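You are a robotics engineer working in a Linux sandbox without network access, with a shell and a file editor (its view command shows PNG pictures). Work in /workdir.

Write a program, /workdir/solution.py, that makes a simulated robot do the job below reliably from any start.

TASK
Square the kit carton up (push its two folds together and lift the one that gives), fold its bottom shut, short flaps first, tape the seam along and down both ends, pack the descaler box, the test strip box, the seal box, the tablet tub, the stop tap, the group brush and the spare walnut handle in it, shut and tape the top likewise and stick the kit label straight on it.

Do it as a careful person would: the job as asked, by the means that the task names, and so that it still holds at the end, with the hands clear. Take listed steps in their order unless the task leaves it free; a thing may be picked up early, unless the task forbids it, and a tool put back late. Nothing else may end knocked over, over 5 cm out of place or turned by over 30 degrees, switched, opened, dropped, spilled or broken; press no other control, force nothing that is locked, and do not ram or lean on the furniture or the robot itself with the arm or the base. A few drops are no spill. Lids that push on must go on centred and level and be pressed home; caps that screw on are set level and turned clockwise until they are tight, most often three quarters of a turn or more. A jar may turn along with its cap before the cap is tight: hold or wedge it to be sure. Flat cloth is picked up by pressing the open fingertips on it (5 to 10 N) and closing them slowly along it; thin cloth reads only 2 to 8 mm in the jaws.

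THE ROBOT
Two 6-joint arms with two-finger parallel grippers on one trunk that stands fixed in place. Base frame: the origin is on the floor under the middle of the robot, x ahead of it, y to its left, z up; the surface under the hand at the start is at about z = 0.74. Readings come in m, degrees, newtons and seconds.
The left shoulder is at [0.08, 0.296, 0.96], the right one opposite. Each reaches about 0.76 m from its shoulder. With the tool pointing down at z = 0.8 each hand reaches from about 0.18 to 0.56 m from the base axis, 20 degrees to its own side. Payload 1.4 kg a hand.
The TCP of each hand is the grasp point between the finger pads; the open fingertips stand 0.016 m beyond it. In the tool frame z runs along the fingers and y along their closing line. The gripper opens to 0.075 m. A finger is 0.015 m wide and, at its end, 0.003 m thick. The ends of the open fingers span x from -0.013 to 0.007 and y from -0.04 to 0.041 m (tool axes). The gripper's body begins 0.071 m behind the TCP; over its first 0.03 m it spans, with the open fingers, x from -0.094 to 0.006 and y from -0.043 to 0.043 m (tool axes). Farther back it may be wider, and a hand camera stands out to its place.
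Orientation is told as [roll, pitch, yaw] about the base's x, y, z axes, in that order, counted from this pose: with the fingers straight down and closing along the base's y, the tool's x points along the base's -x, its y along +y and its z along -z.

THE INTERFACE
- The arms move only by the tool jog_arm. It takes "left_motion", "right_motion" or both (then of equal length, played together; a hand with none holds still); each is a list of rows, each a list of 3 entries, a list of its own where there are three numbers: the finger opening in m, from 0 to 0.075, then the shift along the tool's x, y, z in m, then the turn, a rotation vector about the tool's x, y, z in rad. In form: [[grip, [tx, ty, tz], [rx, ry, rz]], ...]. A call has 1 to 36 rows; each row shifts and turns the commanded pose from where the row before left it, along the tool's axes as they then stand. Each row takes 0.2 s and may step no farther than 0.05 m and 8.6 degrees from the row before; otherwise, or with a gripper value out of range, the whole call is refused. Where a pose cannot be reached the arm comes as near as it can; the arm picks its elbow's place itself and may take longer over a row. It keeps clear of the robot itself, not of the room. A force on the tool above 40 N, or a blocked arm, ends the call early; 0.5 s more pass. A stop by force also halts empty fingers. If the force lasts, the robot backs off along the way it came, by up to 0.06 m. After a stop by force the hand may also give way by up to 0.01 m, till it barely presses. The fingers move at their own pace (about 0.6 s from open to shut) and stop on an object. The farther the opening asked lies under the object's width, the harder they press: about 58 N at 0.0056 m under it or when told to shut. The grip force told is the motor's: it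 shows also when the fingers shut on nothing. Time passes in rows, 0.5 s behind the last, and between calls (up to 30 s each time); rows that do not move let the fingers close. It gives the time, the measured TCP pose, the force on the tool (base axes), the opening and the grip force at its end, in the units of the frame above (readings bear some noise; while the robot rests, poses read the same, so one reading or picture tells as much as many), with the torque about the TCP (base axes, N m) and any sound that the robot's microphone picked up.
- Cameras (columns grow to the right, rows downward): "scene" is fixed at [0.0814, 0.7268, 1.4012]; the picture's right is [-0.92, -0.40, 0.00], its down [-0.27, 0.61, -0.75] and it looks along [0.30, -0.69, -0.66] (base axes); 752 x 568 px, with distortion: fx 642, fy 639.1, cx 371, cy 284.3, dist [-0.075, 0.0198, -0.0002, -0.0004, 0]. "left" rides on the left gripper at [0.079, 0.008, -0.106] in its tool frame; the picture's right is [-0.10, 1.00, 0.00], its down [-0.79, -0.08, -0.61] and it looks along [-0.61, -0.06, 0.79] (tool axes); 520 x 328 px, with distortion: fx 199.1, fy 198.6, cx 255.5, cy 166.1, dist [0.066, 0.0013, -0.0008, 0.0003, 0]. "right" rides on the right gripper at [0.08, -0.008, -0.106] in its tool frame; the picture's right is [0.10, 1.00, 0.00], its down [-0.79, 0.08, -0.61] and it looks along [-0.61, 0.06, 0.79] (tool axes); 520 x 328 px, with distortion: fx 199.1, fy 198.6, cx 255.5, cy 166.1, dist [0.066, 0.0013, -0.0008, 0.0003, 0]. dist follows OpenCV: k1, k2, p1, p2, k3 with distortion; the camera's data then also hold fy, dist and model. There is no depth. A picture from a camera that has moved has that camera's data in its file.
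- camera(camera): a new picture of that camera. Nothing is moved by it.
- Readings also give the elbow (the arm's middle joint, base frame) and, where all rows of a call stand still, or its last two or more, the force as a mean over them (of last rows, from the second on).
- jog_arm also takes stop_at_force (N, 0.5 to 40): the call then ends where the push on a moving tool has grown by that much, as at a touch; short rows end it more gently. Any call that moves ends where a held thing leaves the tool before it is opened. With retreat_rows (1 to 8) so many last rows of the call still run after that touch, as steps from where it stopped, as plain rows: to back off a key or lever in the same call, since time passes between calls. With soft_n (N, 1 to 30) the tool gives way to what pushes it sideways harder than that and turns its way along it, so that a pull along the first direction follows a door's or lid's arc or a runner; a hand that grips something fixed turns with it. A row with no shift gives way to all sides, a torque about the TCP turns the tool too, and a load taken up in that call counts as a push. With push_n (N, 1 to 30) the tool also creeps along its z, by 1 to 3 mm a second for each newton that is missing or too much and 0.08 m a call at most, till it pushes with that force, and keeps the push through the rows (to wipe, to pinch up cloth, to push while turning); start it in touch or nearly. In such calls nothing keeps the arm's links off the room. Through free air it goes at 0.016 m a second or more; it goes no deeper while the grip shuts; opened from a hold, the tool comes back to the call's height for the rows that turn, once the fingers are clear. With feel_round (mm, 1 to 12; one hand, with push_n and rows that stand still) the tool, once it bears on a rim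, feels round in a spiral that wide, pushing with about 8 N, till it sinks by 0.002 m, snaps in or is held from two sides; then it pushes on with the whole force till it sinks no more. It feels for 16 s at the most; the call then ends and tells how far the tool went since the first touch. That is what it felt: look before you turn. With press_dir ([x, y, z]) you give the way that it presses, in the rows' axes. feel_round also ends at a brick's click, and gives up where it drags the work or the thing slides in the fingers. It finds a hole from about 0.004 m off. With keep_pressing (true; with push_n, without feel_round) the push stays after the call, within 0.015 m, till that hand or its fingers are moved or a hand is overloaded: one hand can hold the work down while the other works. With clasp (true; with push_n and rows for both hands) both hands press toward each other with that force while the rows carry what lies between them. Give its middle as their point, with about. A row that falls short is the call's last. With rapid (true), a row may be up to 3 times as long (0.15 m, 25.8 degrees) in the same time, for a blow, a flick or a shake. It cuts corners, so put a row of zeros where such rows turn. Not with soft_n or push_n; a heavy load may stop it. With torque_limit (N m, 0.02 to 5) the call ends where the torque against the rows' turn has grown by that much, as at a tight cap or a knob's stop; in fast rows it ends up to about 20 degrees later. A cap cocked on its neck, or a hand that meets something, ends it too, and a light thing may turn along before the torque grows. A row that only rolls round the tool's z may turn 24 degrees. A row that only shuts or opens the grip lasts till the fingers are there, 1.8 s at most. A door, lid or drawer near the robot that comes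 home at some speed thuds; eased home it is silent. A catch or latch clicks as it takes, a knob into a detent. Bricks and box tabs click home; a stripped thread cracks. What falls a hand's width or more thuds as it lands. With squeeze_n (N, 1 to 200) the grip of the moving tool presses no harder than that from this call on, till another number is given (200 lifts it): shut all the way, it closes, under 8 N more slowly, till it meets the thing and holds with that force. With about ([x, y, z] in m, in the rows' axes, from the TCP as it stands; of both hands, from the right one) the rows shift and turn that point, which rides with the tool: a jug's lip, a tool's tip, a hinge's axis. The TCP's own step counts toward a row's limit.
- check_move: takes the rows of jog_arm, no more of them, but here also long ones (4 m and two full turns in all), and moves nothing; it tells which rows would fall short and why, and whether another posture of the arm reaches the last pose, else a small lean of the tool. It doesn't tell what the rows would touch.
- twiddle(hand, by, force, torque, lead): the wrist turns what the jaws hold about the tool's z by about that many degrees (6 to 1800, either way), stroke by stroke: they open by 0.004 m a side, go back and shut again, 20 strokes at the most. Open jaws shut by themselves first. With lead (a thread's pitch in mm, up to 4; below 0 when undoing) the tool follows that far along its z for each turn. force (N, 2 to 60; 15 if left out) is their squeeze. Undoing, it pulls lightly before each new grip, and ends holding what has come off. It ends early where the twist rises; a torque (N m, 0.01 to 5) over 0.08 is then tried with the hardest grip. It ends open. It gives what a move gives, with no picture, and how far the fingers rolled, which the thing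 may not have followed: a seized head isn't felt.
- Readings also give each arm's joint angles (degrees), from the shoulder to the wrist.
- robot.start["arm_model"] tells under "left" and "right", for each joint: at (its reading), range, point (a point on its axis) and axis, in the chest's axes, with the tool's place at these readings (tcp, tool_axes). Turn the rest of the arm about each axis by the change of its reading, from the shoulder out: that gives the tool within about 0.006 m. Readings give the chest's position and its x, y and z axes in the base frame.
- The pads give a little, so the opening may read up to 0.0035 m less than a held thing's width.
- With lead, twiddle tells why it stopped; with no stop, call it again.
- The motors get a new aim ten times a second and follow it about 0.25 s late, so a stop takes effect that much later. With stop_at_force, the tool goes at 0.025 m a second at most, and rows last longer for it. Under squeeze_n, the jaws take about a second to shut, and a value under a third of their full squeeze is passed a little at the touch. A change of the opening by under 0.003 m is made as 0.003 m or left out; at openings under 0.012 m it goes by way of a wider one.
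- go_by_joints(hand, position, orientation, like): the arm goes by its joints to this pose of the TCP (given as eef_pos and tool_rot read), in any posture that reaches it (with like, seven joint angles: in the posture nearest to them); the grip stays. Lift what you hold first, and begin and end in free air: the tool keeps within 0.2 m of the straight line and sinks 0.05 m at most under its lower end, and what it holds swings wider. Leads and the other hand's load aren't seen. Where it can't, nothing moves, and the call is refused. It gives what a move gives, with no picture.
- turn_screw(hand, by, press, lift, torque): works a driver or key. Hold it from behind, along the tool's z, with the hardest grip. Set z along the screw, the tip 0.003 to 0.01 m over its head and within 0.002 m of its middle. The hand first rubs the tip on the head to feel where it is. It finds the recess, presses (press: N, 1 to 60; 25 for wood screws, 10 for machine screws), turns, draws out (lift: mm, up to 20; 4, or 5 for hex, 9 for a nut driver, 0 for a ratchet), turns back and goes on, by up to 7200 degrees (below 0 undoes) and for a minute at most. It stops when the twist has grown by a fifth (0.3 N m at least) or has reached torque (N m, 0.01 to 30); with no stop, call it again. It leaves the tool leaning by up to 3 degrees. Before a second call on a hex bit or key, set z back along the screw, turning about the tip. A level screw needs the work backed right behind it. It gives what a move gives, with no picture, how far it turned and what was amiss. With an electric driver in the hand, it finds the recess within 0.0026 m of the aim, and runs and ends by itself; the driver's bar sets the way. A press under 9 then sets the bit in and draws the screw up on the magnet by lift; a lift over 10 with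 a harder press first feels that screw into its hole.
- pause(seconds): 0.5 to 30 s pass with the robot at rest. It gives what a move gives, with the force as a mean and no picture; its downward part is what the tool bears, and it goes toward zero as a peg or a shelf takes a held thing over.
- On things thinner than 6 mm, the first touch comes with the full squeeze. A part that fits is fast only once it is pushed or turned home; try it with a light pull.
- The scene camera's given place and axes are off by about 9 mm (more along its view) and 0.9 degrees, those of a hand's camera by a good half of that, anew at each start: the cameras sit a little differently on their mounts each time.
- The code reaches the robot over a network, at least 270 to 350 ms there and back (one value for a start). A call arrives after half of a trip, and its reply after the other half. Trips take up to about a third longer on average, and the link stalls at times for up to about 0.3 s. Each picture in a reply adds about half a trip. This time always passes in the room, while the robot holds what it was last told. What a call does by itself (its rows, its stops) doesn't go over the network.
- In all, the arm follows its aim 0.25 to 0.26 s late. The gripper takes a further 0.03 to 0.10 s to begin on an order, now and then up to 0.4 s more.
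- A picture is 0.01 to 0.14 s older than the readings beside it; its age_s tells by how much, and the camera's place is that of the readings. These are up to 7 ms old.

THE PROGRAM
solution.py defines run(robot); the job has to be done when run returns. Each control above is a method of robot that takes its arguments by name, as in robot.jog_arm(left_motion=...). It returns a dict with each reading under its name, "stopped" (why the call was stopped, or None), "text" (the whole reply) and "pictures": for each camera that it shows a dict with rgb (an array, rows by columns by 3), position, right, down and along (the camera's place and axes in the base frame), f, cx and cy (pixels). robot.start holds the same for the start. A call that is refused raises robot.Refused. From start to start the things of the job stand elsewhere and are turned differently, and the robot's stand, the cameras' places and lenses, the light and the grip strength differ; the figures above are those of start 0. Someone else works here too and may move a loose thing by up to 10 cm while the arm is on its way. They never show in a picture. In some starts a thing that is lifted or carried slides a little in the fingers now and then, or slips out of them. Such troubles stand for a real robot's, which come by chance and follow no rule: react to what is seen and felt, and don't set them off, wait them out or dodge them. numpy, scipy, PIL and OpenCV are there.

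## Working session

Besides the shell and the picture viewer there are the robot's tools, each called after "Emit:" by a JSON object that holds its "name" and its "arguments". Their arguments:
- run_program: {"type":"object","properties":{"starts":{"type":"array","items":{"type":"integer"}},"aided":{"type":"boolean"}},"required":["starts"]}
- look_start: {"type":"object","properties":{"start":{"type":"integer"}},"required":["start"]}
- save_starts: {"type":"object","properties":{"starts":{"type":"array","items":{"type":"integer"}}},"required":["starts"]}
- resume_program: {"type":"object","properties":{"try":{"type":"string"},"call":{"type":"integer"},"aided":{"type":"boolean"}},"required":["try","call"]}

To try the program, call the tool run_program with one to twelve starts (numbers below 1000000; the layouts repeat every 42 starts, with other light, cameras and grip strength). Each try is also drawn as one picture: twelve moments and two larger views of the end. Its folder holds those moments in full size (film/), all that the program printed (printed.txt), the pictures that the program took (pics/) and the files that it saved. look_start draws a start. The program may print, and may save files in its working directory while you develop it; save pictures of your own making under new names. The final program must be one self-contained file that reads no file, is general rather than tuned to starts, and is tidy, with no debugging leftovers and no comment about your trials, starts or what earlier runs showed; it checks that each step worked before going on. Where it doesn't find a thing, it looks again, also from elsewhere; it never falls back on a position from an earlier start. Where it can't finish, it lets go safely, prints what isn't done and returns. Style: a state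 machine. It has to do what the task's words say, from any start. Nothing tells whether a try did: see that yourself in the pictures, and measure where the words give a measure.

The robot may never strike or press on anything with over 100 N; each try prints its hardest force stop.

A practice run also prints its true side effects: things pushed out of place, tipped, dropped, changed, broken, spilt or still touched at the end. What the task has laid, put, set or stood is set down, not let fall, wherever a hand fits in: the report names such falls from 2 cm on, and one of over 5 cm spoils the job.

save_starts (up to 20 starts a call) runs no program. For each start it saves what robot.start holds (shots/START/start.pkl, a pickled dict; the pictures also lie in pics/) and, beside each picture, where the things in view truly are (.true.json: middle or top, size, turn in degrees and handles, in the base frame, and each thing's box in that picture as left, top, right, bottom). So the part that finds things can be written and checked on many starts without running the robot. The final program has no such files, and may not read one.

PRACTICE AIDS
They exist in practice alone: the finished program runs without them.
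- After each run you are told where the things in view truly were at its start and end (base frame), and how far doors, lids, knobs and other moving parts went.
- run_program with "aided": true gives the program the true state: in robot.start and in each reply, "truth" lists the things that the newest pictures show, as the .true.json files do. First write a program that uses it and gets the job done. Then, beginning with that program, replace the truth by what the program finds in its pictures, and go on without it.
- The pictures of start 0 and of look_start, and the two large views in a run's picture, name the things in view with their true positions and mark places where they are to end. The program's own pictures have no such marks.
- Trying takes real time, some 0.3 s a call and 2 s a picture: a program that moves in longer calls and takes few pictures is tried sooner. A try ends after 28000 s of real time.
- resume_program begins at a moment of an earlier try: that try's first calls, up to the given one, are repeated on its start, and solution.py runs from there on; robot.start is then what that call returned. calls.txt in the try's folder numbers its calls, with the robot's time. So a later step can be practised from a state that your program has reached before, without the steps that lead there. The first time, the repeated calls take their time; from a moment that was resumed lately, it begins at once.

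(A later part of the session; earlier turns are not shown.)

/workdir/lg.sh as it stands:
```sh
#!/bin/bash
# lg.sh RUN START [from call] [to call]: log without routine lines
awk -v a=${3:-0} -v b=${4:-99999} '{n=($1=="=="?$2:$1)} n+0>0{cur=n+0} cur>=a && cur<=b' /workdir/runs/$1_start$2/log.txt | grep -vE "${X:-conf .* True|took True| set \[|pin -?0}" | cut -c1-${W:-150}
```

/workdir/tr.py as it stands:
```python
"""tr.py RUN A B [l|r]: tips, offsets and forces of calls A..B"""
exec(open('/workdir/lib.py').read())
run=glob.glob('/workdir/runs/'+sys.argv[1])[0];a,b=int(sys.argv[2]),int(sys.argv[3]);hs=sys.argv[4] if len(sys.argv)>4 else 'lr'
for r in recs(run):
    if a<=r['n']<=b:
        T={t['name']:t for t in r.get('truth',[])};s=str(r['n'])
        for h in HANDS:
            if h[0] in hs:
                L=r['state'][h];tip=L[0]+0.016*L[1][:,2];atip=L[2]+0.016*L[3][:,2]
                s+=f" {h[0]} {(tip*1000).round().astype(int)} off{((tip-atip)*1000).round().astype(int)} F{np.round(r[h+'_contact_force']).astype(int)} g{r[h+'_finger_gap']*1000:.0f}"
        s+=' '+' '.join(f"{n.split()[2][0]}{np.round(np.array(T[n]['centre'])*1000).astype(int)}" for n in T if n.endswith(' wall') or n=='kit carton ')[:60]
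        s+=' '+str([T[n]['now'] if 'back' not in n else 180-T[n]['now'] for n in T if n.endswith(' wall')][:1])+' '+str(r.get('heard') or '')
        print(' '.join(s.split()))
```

```bash
cd /workdir; W=170 ./lg.sh 089 56 830 905 | grep -v '^!!' | head -40; n=$(grep -B1 'Trouble in fold_short' runs/089_start56/log.txt | head -1); echo $n; python3 tr.py 089_start56 845 872 | cut -c1-190 | uniq -f1
```

```text
831 SEE q0.90 n3 380 -6 y-87 s90 f0/0 err [ 3 -1  1] max 5 y-88 t90 th=89 lb=90 rb=90 
== 831 1510s fold_short_flaps
844 1536s steer  y-52 t90 th=89 lb=90 rb=90 
845 SEE q0.00 n3 450 40 y-50 s90 f0/0 err [5 0 1] max 9 y-52 t90 th=89 lb=90 rb=90 
Trouble in fold_short_flaps: the move was stopped: stopped in row 12 (right hand): the force on the tool passed its limit at 40 N (the readings are from after the stop); 
== 845 1539s recover
854 SEE q0.91 n3 444 40 y-52 s90 f0/0 err [-1  0  1] max 3 y-52 t90 th=89 lb=90 
== 854 1550s fold_short_flaps
865 1574s steer  y-50 t90 th=89 rb=90 
871 SEE q0.91 n3 450 39 y-52 s90 f0/0 err [ 1 -1  1] max 5 y-50 t90 th=89 lb=90 
878 1606s fold_short  y-51 t90 th=89 lb=90 lt=76 rt=75 
== 878 1606s crease_short_flaps
884 SEE q0.91 n3 440 29 y-52 s90 f0/0 err [1 0 1] max 2 y-51 t90 th=89 lt=76 rb=90 rt=75 
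899 1641s crease_short  y-52 t90 th=89 lt=88 rb=90 rt=87 
== 899 1641s bend_long_flaps
905 SEE q0.91 n3 437 29 y-52 s90 f4/-4 err [-1 -1  1] max 3 y-52 t90 th=89 lt=88 rb=90 rt=87 
845 SEE q0.00 n3 450 40 y-50 s90 f0/0 err [5 0 1] max 9 y-52 t90 th=89 lb=90 rb=90
845 l [ 377 221 1005] off[-23 -25 -24] F[-3 1 -3] g46 r [534 -49 925] off[ 1 1 -26] F[6 3 1] g45 r[520 -56 792] b[378 -15 792] l[369 135 792] [88.9]
846 l [ 377 221 1005] off[0 0 0] F[-1 0 0] g65 r [530 -52 918] off[-4 -3 -7] F[7 3 2] g45 r[520 -56 792] b[378 -15 792] l[369 135 792] [88.9]
847 l [ 377 221 1005] off[0 0 0] F[-1 0 0] g65 r [529 -53 917] off[-1 -2 -1] F[1 0 0] g65 r[520 -56 792] b[378 -15 792] l[369 135 792] [88.9]
848 l [ 377 221 1005] off[0 0 0] F[0 0 0] g65 r [525 -60 982] off[ 1 -3 5] F[5 2 1] g65 r[520 -56 792] l[369 135 792] b[378 -15 792] [88.9]
849 l [ 400 247 1029] off[0 1 1] F[-1 0 0] g75 r [523 -60 982] off[ 0 -3 5] F[2 1 2] g65 r[520 -56 792] b[378 -15 792] l[369 135 792] [88.9]
850 l [ 400 247 1029] off[0 1 1] F[ 0 -1 0] g75 r [ 351 -174 1075] off[-6 -1 8] F[2 1 3] g75 l[369 135 792] b[378 -15 792] r[520 -56 792] [88.9]
851 l [ 400 247 1029] off[0 1 1] F[ 0 0 -1] g75 r [ 351 -174 1074] off[-6 -1 7] F[2 1 3] g75 l[369 135 792] b[378 -15 792] r[520 -56 792] [88.9]
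855 l [375 140 950] off[ 1 0 -1] F[-2 3 -2] g60 r [ 351 -174 1073] off[-6 -1 6] F[1 1 3] g75 l[369 135 792] b[378 -15 792] [88.9]
856 l [375 140 949] off[ 1 1 -2] F[ 0 -1 -1] g45 r [521 -55 950] off[-2 -2 -1] F[2 1 0] g45 l[369 135 792] r[520 -56 792] b[378 -15 792] [88.9]
857 l [375 141 892] off[2 1 1] F[ 2 -2 2] g45 r [522 -56 893] off[-1 -3 2] F[5 2 1] g45 l[369 135 792] r[520 -56 792] [88.9]
858 l [375 141 889] off[ 2 1 -2] F[0 0 0] g3 r [521 -56 897] off[-2 -3 6] F[2 1 2] g3 l[370 136 792] r[519 -56 792] [88.9]
859 l [377 139 889] off[ 2 2 -2] F[-2 0 -1] g3 r [530 -54 897] off[-3 -4 6] F[-4 -2 1] g3 l[372 134 793] r[527 -54 793] [88.9]
860 l [377 139 890] off[ 2 2 -1] F[ 0 1 -1] g3 r [530 -52 897] off[-3 -2 6] F[0 0 3] g3 l[372 134 793] r[527 -54 793] [88.9]
861 l [377 138 889] off[ 1 1 -2] F[ 1 1 -1] g3 r [530 -52 896] off[-3 -2 5] F[-2 -2 4] g3 l[372 134 792] r[527 -54 792] [89.0]
862 l [376 137 889] off[ 1 0 -2] F[ 4 0 -1] g3 r [530 -52 895] off[-3 -2 4] F[-5 -3 3] g3 l[371 133 792] r[528 -54 792] [89.0]
863 l [376 137 890] off[ 0 0 -1] F[ 0 2 -3] g3 r [530 -51 895] off[-3 -1 4] F[-7 -4 3] g3 l[371 133 792] r[528 -54 792] [89.0]
864 l [374 135 895] off[-2 -2 4] F[ 1 -1 1] g45 r [534 -48 876] off[ 2 2 -15] F[-2 -1 -1] g45 r[528 -54 792] l[371 133 792] [89.0]
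865 l [371 135 956] off[-4 -2 5] F[-2 2 -3] g45 r [543 -42 941] off[ 10 8 -10] F[-7 -4 -3] g45 r[528 -54 792] l[371 133 792] b[384 -17 792] [89.0]
866 l [ 399 247 1029] off[-1 1 0] F[-1 -2 -1] g75 r [542 -42 941] off[ 10 7 -10] F[-3 -1 -1] g45 r[528 -54 792] b[384 -17 792] l[371 133 792] [89.0]
867 l [ 399 247 1029] off[-1 0 0] F[ 0 0 -1] g75 r [ 349 -176 1071] off[-8 -3 4] F[2 1 4] g75 l[371 133 792] b[384 -17 792] r[528 -54 792] [89.0]
868 l [ 399 247 1029] off[-1 0 0] F[ 0 -1 -1] g75 r [ 351 -175 1072] off[-6 -2 5] F[3 2 4] g75 l[371 133 792] b[384 -17 792] r[528 -54 792] [89.0]
872 l [365 116 950] off[2 1 0] F[ 0 1 -1] g53 r [ 350 -176 1069] off[-7 -2 2] F[3 1 3] g75 l[371 133 792] b[384 -17 792] [89.0]
```

```bash
cd /workdir && ls && wc -l src/*.py && cat src/ORDER
```

```text
__pycache__
camlib.py
crop.py
d.sh
dry.py
dry_more.py
ed.py
exp
kin.py
l.sh
lay.py
lg.sh
lib.py
mk.sh
old
ov.sh
pics
recs.py
runs
shots
solution.py
src
start0
tmp
tools_montage.py
tr.py
tr2.py
v.sh
   166 src/camera.py
   219 src/carry.py
   242 src/core.py
   193 src/dev.py
     6 src/devtail.py
   366 src/fold.py
   324 src/job.py
   102 src/label.py
   232 src/motion.py
    73 src/pack.py
   121 src/plan.py
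   167 src/survey.py
   194 src/tape.py
   384 src/things.py
  2789 total
core.py
plan.py
motion.py
camera.py
things.py
survey.py
carry.py
fold.py
tape.py
pack.py
label.py
job.py
```

```bash
cd /workdir && cat src/core.py src/plan.py src/motion.py
```

```text
import re
from collections import Counter
from contextlib import suppress
from dataclasses import dataclass, replace
from itertools import islice, product

import cv2
import numpy as np
from scipy import sparse
from scipy.optimize import least_squares
from scipy.spatial.transform import Rotation as Rot

# ---------------------------------------------------------------- geometry

X, Y, Z = np.eye(3)
DOWN = np.diag([-1.0, 1.0, -1.0])
HANDS = ("left", "right")
SIDE = {"left": 1.0, "right": -1.0}
OTHER = {"left": "right", "right": "left"}
TABLE = 0.74
FINGERTIP = 0.016
OPEN = 0.075


class Trouble(Exception):
    """A step did not work."""


def vec(*a):
    return np.array(a, float)


def norm(v, **options):
    return np.linalg.norm(v, axis=-1, **options)


def unit(v):
    return np.asarray(v, float) / norm(v, keepdims=True)


def sin(degrees):
    return np.sin(np.radians(degrees))


def cos(degrees):
    return np.cos(np.radians(degrees))


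def turn(axis, degrees):
    return Rot.from_rotvec(unit(axis) * np.radians(degrees)).as_matrix()


def rotvec(R):
    return Rot.from_matrix(R).as_rotvec()


def angle_between(Ra, Rb):
    return np.degrees(norm(rotvec(Ra.T @ Rb)))


def wrap(degrees, period=360.0):
    return (degrees + period / 2) % period - period / 2


def heading(degrees):
    return vec(cos(degrees), sin(degrees), 0)


def bearing(v):
    return np.degrees(np.arctan2(v[1], v[0]))


def on_table(p, height=0.0):
    return vec(p[0], p[1], TABLE + height)


def tool_axes(z, x):
    """Tool frame with the fingers along z and its x as near to the given x as can be."""
    z = unit(z)
    x = unit(x - np.dot(x, z) * z)
    return np.column_stack([x, np.cross(z, x), z])


@dataclass(frozen=True, eq=False)
class Pose:
    """A place and axes for the TCP, with the finger opening (None: as it is) and the wrench that the
    hand is to exert there (force, and torque about the TCP)."""
    p: np.ndarray
    R: np.ndarray
    grip: float = None
    wrench: np.ndarray = 0.0

    def __add__(self, shift):
        return replace(self, p=self.p + shift)

    def __sub__(self, shift):
        return self + -shift

    def ahead(self, distance):
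        return self + distance * self.R[:, 2]

    def opened(self, gap):
        return replace(self, grip=gap)

    def pushing(self, force, at=None):
        at = self.tip if at is None else at
        return replace(self, wrench=self.wrench + np.r_[force, np.cross(at - self.p, force)])

    def slack(self):
        return Pose(self.p, self.R)

    @property
    def tip(self):
        return self.p + FINGERTIP * self.R[:, 2]


def tip_at(tip, R):
    return Pose(tip - FINGERTIP * R[:, 2], R)


def line(a, b, step=0.03, turn_step=7.0, count=None):
    """Poses from a (left out) to b on a straight line."""
    rv = rotvec(a.R.T @ b.R)
    n = count or int(np.ceil(max(norm(b.p - a.p) / step, np.degrees(norm(rv)) / turn_step, 1)))
    return [Pose(a.p + k * (b.p - a.p), a.R @ Rot.from_rotvec(k * rv).as_matrix(), b.grip,
                 a.wrench + k * (b.wrench - a.wrench)) for k in np.arange(1, n + 1) / n]


# ---------------------------------------------------------------- arm kinematics

UPPER, FORE, FORE_BEND, LINK = 0.264, np.hypot(0.245, 0.06), np.arctan2(0.06, 0.245), 0.0743
WRIST_TO_TCP = vec(0.044, 0, 0.166)
LOW, HIGH = vec(-148, -88, 24, -88, 2, -118), vec(173, 118, 175, 88, 178, 118)
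STIFFNESS = np.radians(vec(80, 80, 80, 10, 10, 10))     # of the motors, N m per degree
GIVE = vec(0, 0.055, 0.02, 0.35, 1.05, 0.8)             # behind the motors, degrees per N m
FRICTION = vec(0.11, 0.31, 0.25, 0.35, 0.25, 0.2)       # degrees that a joint stays behind


class Arm:
    """Kinematics of an arm as drawn. Joint angles are in degrees, one set or rows of them."""

    def __init__(self, hand):
        self.side = SIDE[hand]
        self.base = vec(0.06, 0.3 * self.side, 0.96)

    def chain(self, q):
        """The TCP's place and axes, and a point on each joint's axis with that axis."""
        s = self.side
        a = np.radians(q).T[..., None]
        out = np.cos(a[0]) * X - s * np.sin(a[0]) * Y
        normal = s * np.sin(a[0]) * X + np.cos(a[0]) * Y
        way = lambda t: np.sin(t) * out + np.cos(t) * Z
        shoulder = self.base + 0.02 * out
        elbow = shoulder + UPPER * way(a[1])
        knuckle = elbow + FORE * way(a[1] + a[2] - FORE_BEND)
        pitch = a[1] + a[2] + a[3]
        link, x0 = way(pitch), way(pitch + np.pi / 2)
        wrist = knuckle + LINK * link
        swing = s * (a[4] - np.pi / 2)
        z = np.cos(swing) * link + np.sin(swing) * normal
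        y0 = np.cos(swing) * normal - np.sin(swing) * link
        x = np.cos(a[5]) * x0 - s * np.sin(a[5]) * y0
        y = np.cos(a[5]) * y0 + s * np.sin(a[5]) * x0
        R = np.stack([x, y, z], -1)
        points = np.stack([self.base + 0 * out, shoulder, elbow, knuckle, wrist, wrist], -2)
        axes = np.stack([0 * out - s * Z, normal, normal, normal, -s * x0, -s * z], -2)
        return wrist + R @ WRIST_TO_TCP, R, points, axes

    def forward(self, q):
        return Pose(*self.chain(q)[:2])

    def inverse(self, pose):
        """Joint angles for a pose, limits not heeded; None beyond the arm's length."""
        s, R = self.side, pose.R
        w = pose.p - R @ WRIST_TO_TCP - self.base
        out = heading(bearing(w))
        z = R[:, 2]
        swing = np.arcsin(np.clip(z[1] * out[0] - z[0] * out[1], -1, 1))
        pitch = np.arctan2(z @ out, z[2]) % (2 * np.pi)
        r = w @ out - 0.02 - LINK * np.sin(pitch)
        h = w[2] - LINK * np.cos(pitch)
        c = (r * r + h * h - UPPER ** 2 - FORE ** 2) / (2 * UPPER * FORE)
        if abs(c) > 1:
            return None
        bend = np.arccos(c)
        lift = np.arctan2(r, h) - np.arctan2(FORE * np.sin(bend), UPPER + FORE * np.cos(bend))
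        elbow = bend + FORE_BEND
        x0 = np.cos(pitch) * out - np.sin(pitch) * Z
        roll = np.arctan2(s * (R[:, 1] @ x0), R[:, 0] @ x0)
        return vec(-s * bearing(w), np.degrees(lift), np.degrees(elbow), wrap(np.degrees(pitch - lift - elbow)),
                   90 + s * np.degrees(swing), np.degrees(roll))

    def jacobian(self, q):
        """Shift of the TCP and turn of the tool per radian, a row for each joint."""
        p, _, points, axes = self.chain(q)
        return np.hstack([np.cross(axes, p - points), axes])

    def weight(self, q):
        """The torque of the arm's own weight on each joint."""
        p, R, points, axes = Arm.chain(self, q)
        middles = np.stack([points[..., 1:3, :].mean(-2), points[..., 2:4, :].mean(-2), points[..., 3, :],
                            points[..., 4, :], p + R @ vec(-0.035, 0, -0.11)], -2)
        borne = np.triu(np.ones((6, 6)))[:, 1:] * vec(11.8, 8.3, 4.4, 3.4, 8.8)
        levers = borne @ middles - borne.sum(1)[:, None] * points
        return axes[..., 1] * levers[..., 0] - axes[..., 0] * levers[..., 1]


class TrueArm(Arm):
    """The arm as it really moves for given motor angles: its joints are offset and sag, its foot is shifted."""

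    def __init__(self, hand, offset=0.0, shift=0.0):
        super().__init__(hand)
        self.base = self.base + shift
        self.offset = offset

    def chain(self, q):
        return super().chain(q + self.offset + GIVE * self.weight(q))

    def inverse(self, pose):
        q = super().inverse(pose)
        return None if q is None else q - self.offset - GIVE * self.weight(q - self.offset)

    def reach(self, pose):
        """Degrees left to the nearest joint limit or to the stretched arm; below 0 when out of reach."""
        q = self.inverse(pose)
        return -50.0 if q is None else min((q - LOW).min(), (HIGH - q).min())

    def solve(self, pose):
        """Motor angles for the pose or for the nearest one allowed; the place counts more than the turn."""
        q, inward = self.inverse(pose), pose
        if q is not None and (q > LOW + 1).all() and (q < HIGH - 1).all():
            return q
        while q is None:
            inward = inward + 0.02 * unit(self.base - inward.p + pose.R @ WRIST_TO_TCP)
            q = self.inverse(inward)

        def miss(q):
            got = self.forward(q)
            return np.r_[(got.p - pose.p) * 10, rotvec(got.R @ pose.R.T)]
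        return least_squares(miss, np.clip(q, LOW + 1.01, HIGH - 1.01), bounds=(LOW + 1, HIGH - 1), xtol=1e-5).x


# ---------------------------------------------------------------- ways through free air

FINGER_BALLS = np.array([[-0.003, 0.002, 0.009, 0.008], [-0.008, 0.005, -0.008, 0.013], [-0.018, 0.007, -0.03, 0.02],
                         [-0.02, 0.004, -0.055, 0.024], [-0.055, 0.004, -0.058, 0.024]])
HAND_BALLS = np.array([[-0.044 + x, y, -0.087, 0.03] for x in (-0.027, 0.027) for y in (-0.02, 0.02)]
                      + [[-0.044, 0, -0.125, 0.038], [0.085, 0, -0.112, 0.024], [0.045, 0, -0.122, 0.014],
                         [0.012, 0, -0.132, 0.016]])
LINK_RADII = vec(0.045, 0.045, 0.045, 0.055, 0.055, 0.05, 0.045, 0.045, 0.042, 0.042)
SHYNESS = 0.022     # the arms refuse to come nearer to each other
NO_BALLS = np.zeros((0, 4))
JOINT_LEVERS = np.radians(vec(0.4, 0.4, 0.35, 0.25, 0.2, 0.12))


def hand_balls(gap, held=NO_BALLS):
    """The hand and what it holds as balls (x, y, z, radius) in the tool's axes."""
    finger = FINGER_BALLS + [0, gap / 2, 0, 0]
    return np.vstack([finger, finger * [1, -1, 1, 1], HAND_BALLS, held])


def arm_balls(arm, q, tool):
    """Middles (one set for each row of joint angles) and radii of the balls that cover an arm."""
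    p, R, points, axes = arm.chain(np.atleast_2d(q))
    shoulder, elbow, knuckle, wrist = points[:, 1:5].transpose(1, 0, 2)
    links = [shoulder + k * (elbow - shoulder) for k in (0.3, 0.53, 0.77, 1)]
    links += [elbow + k * (knuckle - elbow) for k in (0.25, 0.5, 0.75, 1)]
    links += [wrist, wrist + 0.05 * arm.side * axes[:, 4]]
    middles = np.concatenate([np.stack(links, 1), p[:, None] + tool[:, :3] @ R.transpose(0, 2, 1)], 1)
    return middles, np.r_[LINK_RADII, tool[:, 3]]


def block(middle, yaw, size):
    """An upright obstacle that stands on the table, as its foot's middle, its axes and half its extent."""
    return on_table(middle), turn(Z, yaw), vec(size[0] / 2, size[1] / 2, size[2])


def grown(obstacle, by):
    return obstacle[0], obstacle[1], obstacle[2] + by


STAND = [(vec(0, 0, 0.872), np.eye(3), vec(0.16, 0.45, 0.018)), (vec(0, 0, 0.7), np.eye(3), vec(0.11, 0.4, 0.16)),
         (vec(-0.04, 0, 1.0), np.eye(3), vec(0.035, 0.035, 0.6)), (vec(0.02, 0, 1.33), np.eye(3), vec(0.07, 0.07, 0.06))]


def distance_to(points, obstacle):
    middle, axes, half = obstacle
    d = np.abs((points - middle) @ axes) - half
    return norm(np.maximum(d, 0)) + np.minimum(d.max(-1), 0)


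def rim(obstacle):
    """Points round a block's foot."""
    middle, axes, half = obstacle
    line = np.linspace(-1, 1, 30)
    return middle + np.array([point for k in line for point in ((k, -1, 0), (k, 1, 0), (-1, k, 0), (1, k, 0))]) * half @ axes.T


def gap_between(obstacle, things):
    return min(distance_to(rim(obstacle), thing.block()).min() for thing in things)


def blocked(eye, rays, obstacle):
    """Which of these rays from a point meet the obstacle."""
    middle, axes, half = obstacle
    ends = (np.array([-half, half]) - (eye - middle) @ axes).reshape((2,) + (1,) * (rays.ndim - 1) + (3,)) / (rays @ axes + 1e-9)
    return np.maximum(ends.min(0).max(-1), 0) < ends.max(0).min(-1)


def clearance(middles, radii, blocks, balls=None, low=False, sunk=0.0):
    """For each set of balls, the least distance to the table, the blocks and the other arm's balls.
    With `low`, the fingers' ends may touch the table, which counts as `sunk` lower."""
    least = middles[..., 2] - TABLE + sunk + 0.04 * low * (radii < 0.015)
    for obstacle in blocks:
        least = np.minimum(least, distance_to(middles, obstacle))
    if balls is not None:
        others, sizes = balls
        squares = ((middles ** 2).sum(-1)[..., None] + (others ** 2).sum(-1)[..., None, :]
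                   - 2 * middles @ others.swapaxes(-1, -2))
        least = np.minimum(least, (np.sqrt(np.maximum(squares, 0)) - sizes).min(-1) - SHYNESS)
    return (least - radii).min(-1)


def joint_distance(qa, qb):
    return norm((qb - qa) * JOINT_LEVERS)


def find_way(qa, qb, room, margin=0.025):
    """Corners of a way in joint space on which room(q) keeps the margin (less near ends that do not have it)."""
    ends = room(np.array([qa, qb]))

    def shortfall(corners):
        q = np.vstack([np.linspace(a, b, int(joint_distance(a, b) / 0.015) + 2) for a, b in zip(corners, corners[1:])])
        asked = np.minimum(margin, np.minimum(ends[0] - 0.003 + 0.1 * joint_distance(q, qa),
                                              ends[1] - 0.003 + 0.1 * joint_distance(q, qb)))
        return np.maximum(asked - room(q), 0).sum()

    def cost(via):
        corners = [qa, *via, qb]
        return 200 * shortfall(corners) + sum(joint_distance(a, b) for a, b in zip(corners, corners[1:]))

    if shortfall([qa, qb]) == 0:
        return [qa, qb]
    chance = np.random.default_rng(0)
    allowed = lambda q: np.clip(q, LOW + 4, HIGH - 4)
    best = None
    for count, spread in ((1, 20), (2, 20), (2, 35), (3, 30), (3, 45), (4, 45)):
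        straight = np.linspace(qa, qb, count + 2)[1:-1]
        via = min((allowed(straight + chance.normal(0, spread, 6) + chance.normal(0, spread / 2, (count, 6)))
                   for _ in range(50)), key=cost)
        least = cost(via)
        for size in np.geomspace(15, 3, 130):
            other = allowed(via + chance.normal(0, size, via.shape) * (chance.random(via.shape) < 0.4))
            price = cost(other)
            if price < least:
                least, via = price, other
        if best is None or least < best[0]:
            best = least, [qa, *via, qb]
        if shortfall(best[1]) < 0.003:
            break
    return best[1] if shortfall(best[1]) < 0.04 else None


# ---------------------------------------------------------------- moving the arms

class Hand:
    """What is known of one hand: where it is meant to be and what it was last told."""

    def __init__(self, name, start):
        self.name = name
        self.drawn, self.arm = Arm(name), TrueArm(name)
        self.holds, self.held, self.load = None, NO_BALLS, (0.0, np.zeros(3))
        self.grip = min(OPEN, float(start[name + "_finger_gap"]))
        self.read(start)
        self.restart()

    def read(self, reply):
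        rot = Rot.from_euler("xyz", reply[self.name + "_tool_rot"], degrees=True).as_matrix() @ DOWN
        self.reading = Pose(vec(*reply[self.name + "_eef_pos"]), rot)
        self.q = self.drawn.inverse(self.reading)
        if self.q is None:
            self.q = np.delete(vec(*reply[self.name + "_joint angles"]), 2)
        self.gap = reply[self.name + "_finger_gap"]

    def restart(self):
        """Takes up from where the hand has come to rest, after the arm has made that its command."""
        self.command, self.wanted, self.unsure = self.reading, self.q, False
        self.drift, self.torque = np.zeros((2, 6))
        self.relax()

    def relax(self):
        """Aims at no more than staying where the hand is."""
        self.aim, self.bias = self.pose, np.zeros(6)

    def reckon(self):
        """Works out from the joints what the arm is following, since it has not taken a command as given."""
        self.command = self.command_for(self.q, self.torque_at(self.q, replace(self.pose, wrench=self.aim.wrench)))
        self.unsure = True

    @property
    def pose(self):
        return self.arm.forward(self.q - GIVE * self.torque)

    def torque_at(self, q, pose):
        weight, middle = self.load
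        return self.arm.jacobian(q) @ pose.pushing(weight * Z, pose.p + pose.R @ middle).wrench

    def command_for(self, q, torque):
        return self.drawn.forward(np.clip(q + torque / STIFFNESS + FRICTION * self.drift + self.bias, LOW + 0.5, HIGH - 0.5))

    def ask(self, pose):
        """The command that makes the soft joints come to rest at this pose, with its wrench and their friction."""
        q = self.arm.solve(pose)
        self.torque = self.torque_at(q, pose)
        q = q + GIVE * self.torque
        self.drift = np.clip(self.drift + (q - self.wanted) / 0.3, -1, 1)
        self.aim, self.wanted = replace(pose, grip=None), q
        return self.command_for(q, self.torque).opened(pose.grip)

    def rows(self, commands):
        rows = []
        for to in commands:
            p, R = self.command.p, self.command.R
            self.grip = self.grip if to.grip is None else float(to.grip)
            rows.append([self.grip, (R.T @ (to.p - p)).tolist(), rotvec(R.T @ to.R).tolist()])
            self.command = to
        return rows

    def correct(self, gain, most):
        """Asks the joints for more where they have fallen behind, up to a force of about `most`."""
        bias = self.bias + gain * (self.wanted - self.q)
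        levers = norm(self.arm.jacobian(self.q)[:, :3]) + 0.03
        self.bias = bias / max(1.0, (np.abs(bias) * STIFFNESS / levers).max() / most)

    def balls(self, q=None):
        return arm_balls(self.arm, self.q if q is None else q, hand_balls(max(self.grip, self.gap), self.held))


class Rig:
    """The two arms, moved along paths of true poses."""

    def __init__(self, robot):
        self.robot = robot
        self.reply = robot.start
        self.hands = {name: Hand(name, robot.start) for name in HANDS}
        self.left, self.right = self.hands.values()
        self.heard = ""

    def obstacles(self, without=()):
        return []

    def take(self, reply):
        self.reply = reply
        self.heard += " " + str(reply.get("heard") or "")
        for hand in self.hands.values():
            hand.read(reply)
        return reply

    def other(self, hand):
        return self.hands[OTHER[hand.name]]

    def send(self, commands, carrying, options):
        """Sends the commands of one or both hands in as many rows and calls as they take.
        Unless something is carried, a thing that leaves the fingers does not end the move."""
        while len(next(iter(commands.values()))):
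            steps = {hand: [] for hand in commands}
            for together in zip(*commands.values()):
                legs = [(steps[hand][-1] if steps[hand] else hand.command, to) for hand, to in zip(commands, together)]
                count = max(len(line(*leg, 0.049, 8.5)) for leg in legs)
                for hand, leg in zip(commands, legs):
                    steps[hand] += line(*leg, count=count)
            motion = {hand.name + "_motion": hand.rows(steps[hand][:36]) for hand in commands}
            before = {hand: hand.reading.p for hand in self.hands.values()}
            reply = self.take(self.robot.jog_arm(**motion, **options))
            stopped, done = reply["stopped"], 36
            if stopped and (carrying or "left the tool" not in stopped):
                for hand, place in before.items():
                    if hand in commands or norm(hand.reading.p - place) > 0.003:
                        hand.restart()
                raise Trouble(f"the move was stopped: {stopped}")
            if stopped:
                done = int(re.search(r"row (\d+)", stopped).group(1))
            for hand in commands:
                if stopped:
                    hand.command = hand.reading
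                elif f"{hand.name} hand out of reach" in reply["text"]:
                    hand.reckon()
            commands = {hand: steps[hand][done:] for hand in commands}

    def play(self, paths, carrying=False, **options):
        """Runs a path for one or both hands; the shorter one waits at its end."""
        n = max(map(len, paths.values()))
        self.send({hand: [hand.ask(pose) for pose in list(path) + [path[-1]] * (n - len(path))]
                   for hand, path in paths.items()}, carrying, options)

    def move(self, hand, *poses, step=0.03, turn_step=7.0, **options):
        """Straight lines through these poses."""
        corners = (hand.aim,) + poses
        self.play({hand: sum((line(a, b, step, turn_step) for a, b in zip(corners, poses)), [])}, **options)

    def both(self, poses, count=None, **options):
        """A straight line for each hand, at the same time."""
        count = count or max(len(line(hand.aim, pose)) for hand, pose in poses.items())
        self.play({hand: line(hand.aim, pose, count=count) for hand, pose in poses.items()}, **options)

    def track(self, paths, chunk=2, most=12.0, within=1.0, **options):
        """Follows the paths in short calls, and after each makes up for what has held the hands back.
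        At the end it goes on with that for a while, till they are so near to their aim."""
        count = max(map(len, paths.values()))
        for k in range(0, count + 4 * chunk, chunk):
            if k >= count and all(norm(hand.pose.p - hand.aim.p) < within for hand in paths):
                return
            self.play({hand: path[k:k + chunk] or path[-1:] for hand, path in paths.items()}, **options)
            for hand in paths:
                hand.correct(0.7, most)

    def settle(self, *hands, within=0.0015, **options):
        """Brings hands that hang free closer to their aim."""
        for _ in range(3):
            off = [hand for hand in hands if norm(hand.pose.p - hand.aim.p) > within and hand.arm.reach(hand.aim) > 1]
            if not off:
                return
            for hand in off:
                hand.correct(0.8, 4.0)
            self.play({hand: [hand.aim] for hand in off}, **options)

    def set_grip(self, hand, gap, **options):
        self.play({hand: [hand.aim.opened(gap)]}, **options)

    def room(self, hand, q, without=()):
        """The free room round an arm at these joint angles."""
        return clearance(*hand.balls(q), STAND + self.obstacles(without), self.other(hand).balls())

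    def ease(self, paths, without=(), gap=0.0, floor=-1.0, touch=0.0):
        """The least margin that these poses of one or both hands leave, to obstacles and, at 2.5 mm a degree,
        to the joints' limits. Once it is under `floor`, it isn't worked out further. Obstacles count as `touch` smaller."""
        least, angles = 0.04, {}
        for hand, poses in paths.items():
            least = min([least] + [hand.arm.reach(pose) / 400 for pose in poses])
            if least < max(floor, -0.1):
                return least
            angles[hand] = np.array([hand.arm.inverse(pose) for pose in poses])
        obstacles, balls = [(middle, axes, half - touch) for middle, axes, half in self.obstacles(without)], None
        for hand, q in angles.items():
            own = arm_balls(hand.arm, q, hand_balls(paths[hand][0].grip or gap, hand.held))
            least, balls = min(least, clearance(*own, STAND + obstacles, balls, low=True, sunk=touch).min()), own
        return least

    def easiest(self, choices, paths_of, cost=lambda choice: 0.0, **options):
        """The choice whose poses leave the most margin, less its cost; and that margin."""
        best, worth, margin = None, -1.0, -1.0
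        for choice in sorted(choices, key=cost):
            if 0.04 - cost(choice) <= worth:
                break
            ease = self.ease(paths_of(choice), floor=worth + cost(choice), **options)
            if ease - cost(choice) > worth:
                best, worth, margin = choice, ease - cost(choice), ease
        if best is None:
            raise Trouble("there is no room for the next move")
        return best, margin

    def anchor(self, hand):
        """Gives a free hand its command outright, so that the shifts of the rows count from there."""
        rot, hand.unsure = Rot.from_matrix(hand.command.R @ DOWN).as_euler("xyz", degrees=True), False
        with suppress(self.robot.Refused):
            self.take(self.robot.go_by_joints(hand=hand.name, position=hand.command.p.tolist(), orientation=rot.tolist(),
                                              like=self.reply[hand.name + "_joint angles"]))

    def swing(self, hand, pose, without=(), **options):
        """Takes a hand to this pose through free air."""
        if hand.unsure:
            self.anchor(hand)
        qa, qb = hand.arm.solve(hand.aim), hand.arm.solve(pose)
        corners = find_way(qa, qb, lambda q: self.room(hand, q, without))
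        if corners is None:
            raise Trouble(f"no free way for the {hand.name} arm")
        path = []
        for a, b in zip(corners, corners[1:]):
            for n in range(1, 200):
                p, R = hand.arm.chain(np.linspace(a, b, n + 1))[:2]
                turns = np.degrees(norm(rotvec(R[1:] @ R[:-1].transpose(0, 2, 1))))
                if norm(np.diff(p, axis=0)).max() < 0.04 and turns.max() < 8:
                    break
            path += [Pose(*at) for at in zip(p[1:], R[1:])]
            path.append(path[-1])
        hand.bias = np.zeros(6)
        self.play({hand: path[:-2] + [pose]}, **options)
        if hand.unsure or norm(hand.pose.p - hand.arm.forward(qb).p) > 0.018:
            self.anchor(hand)
            self.play({hand: [pose]}, **options)

    def pause(self, seconds):
        self.take(self.robot.pause(seconds=seconds))
```

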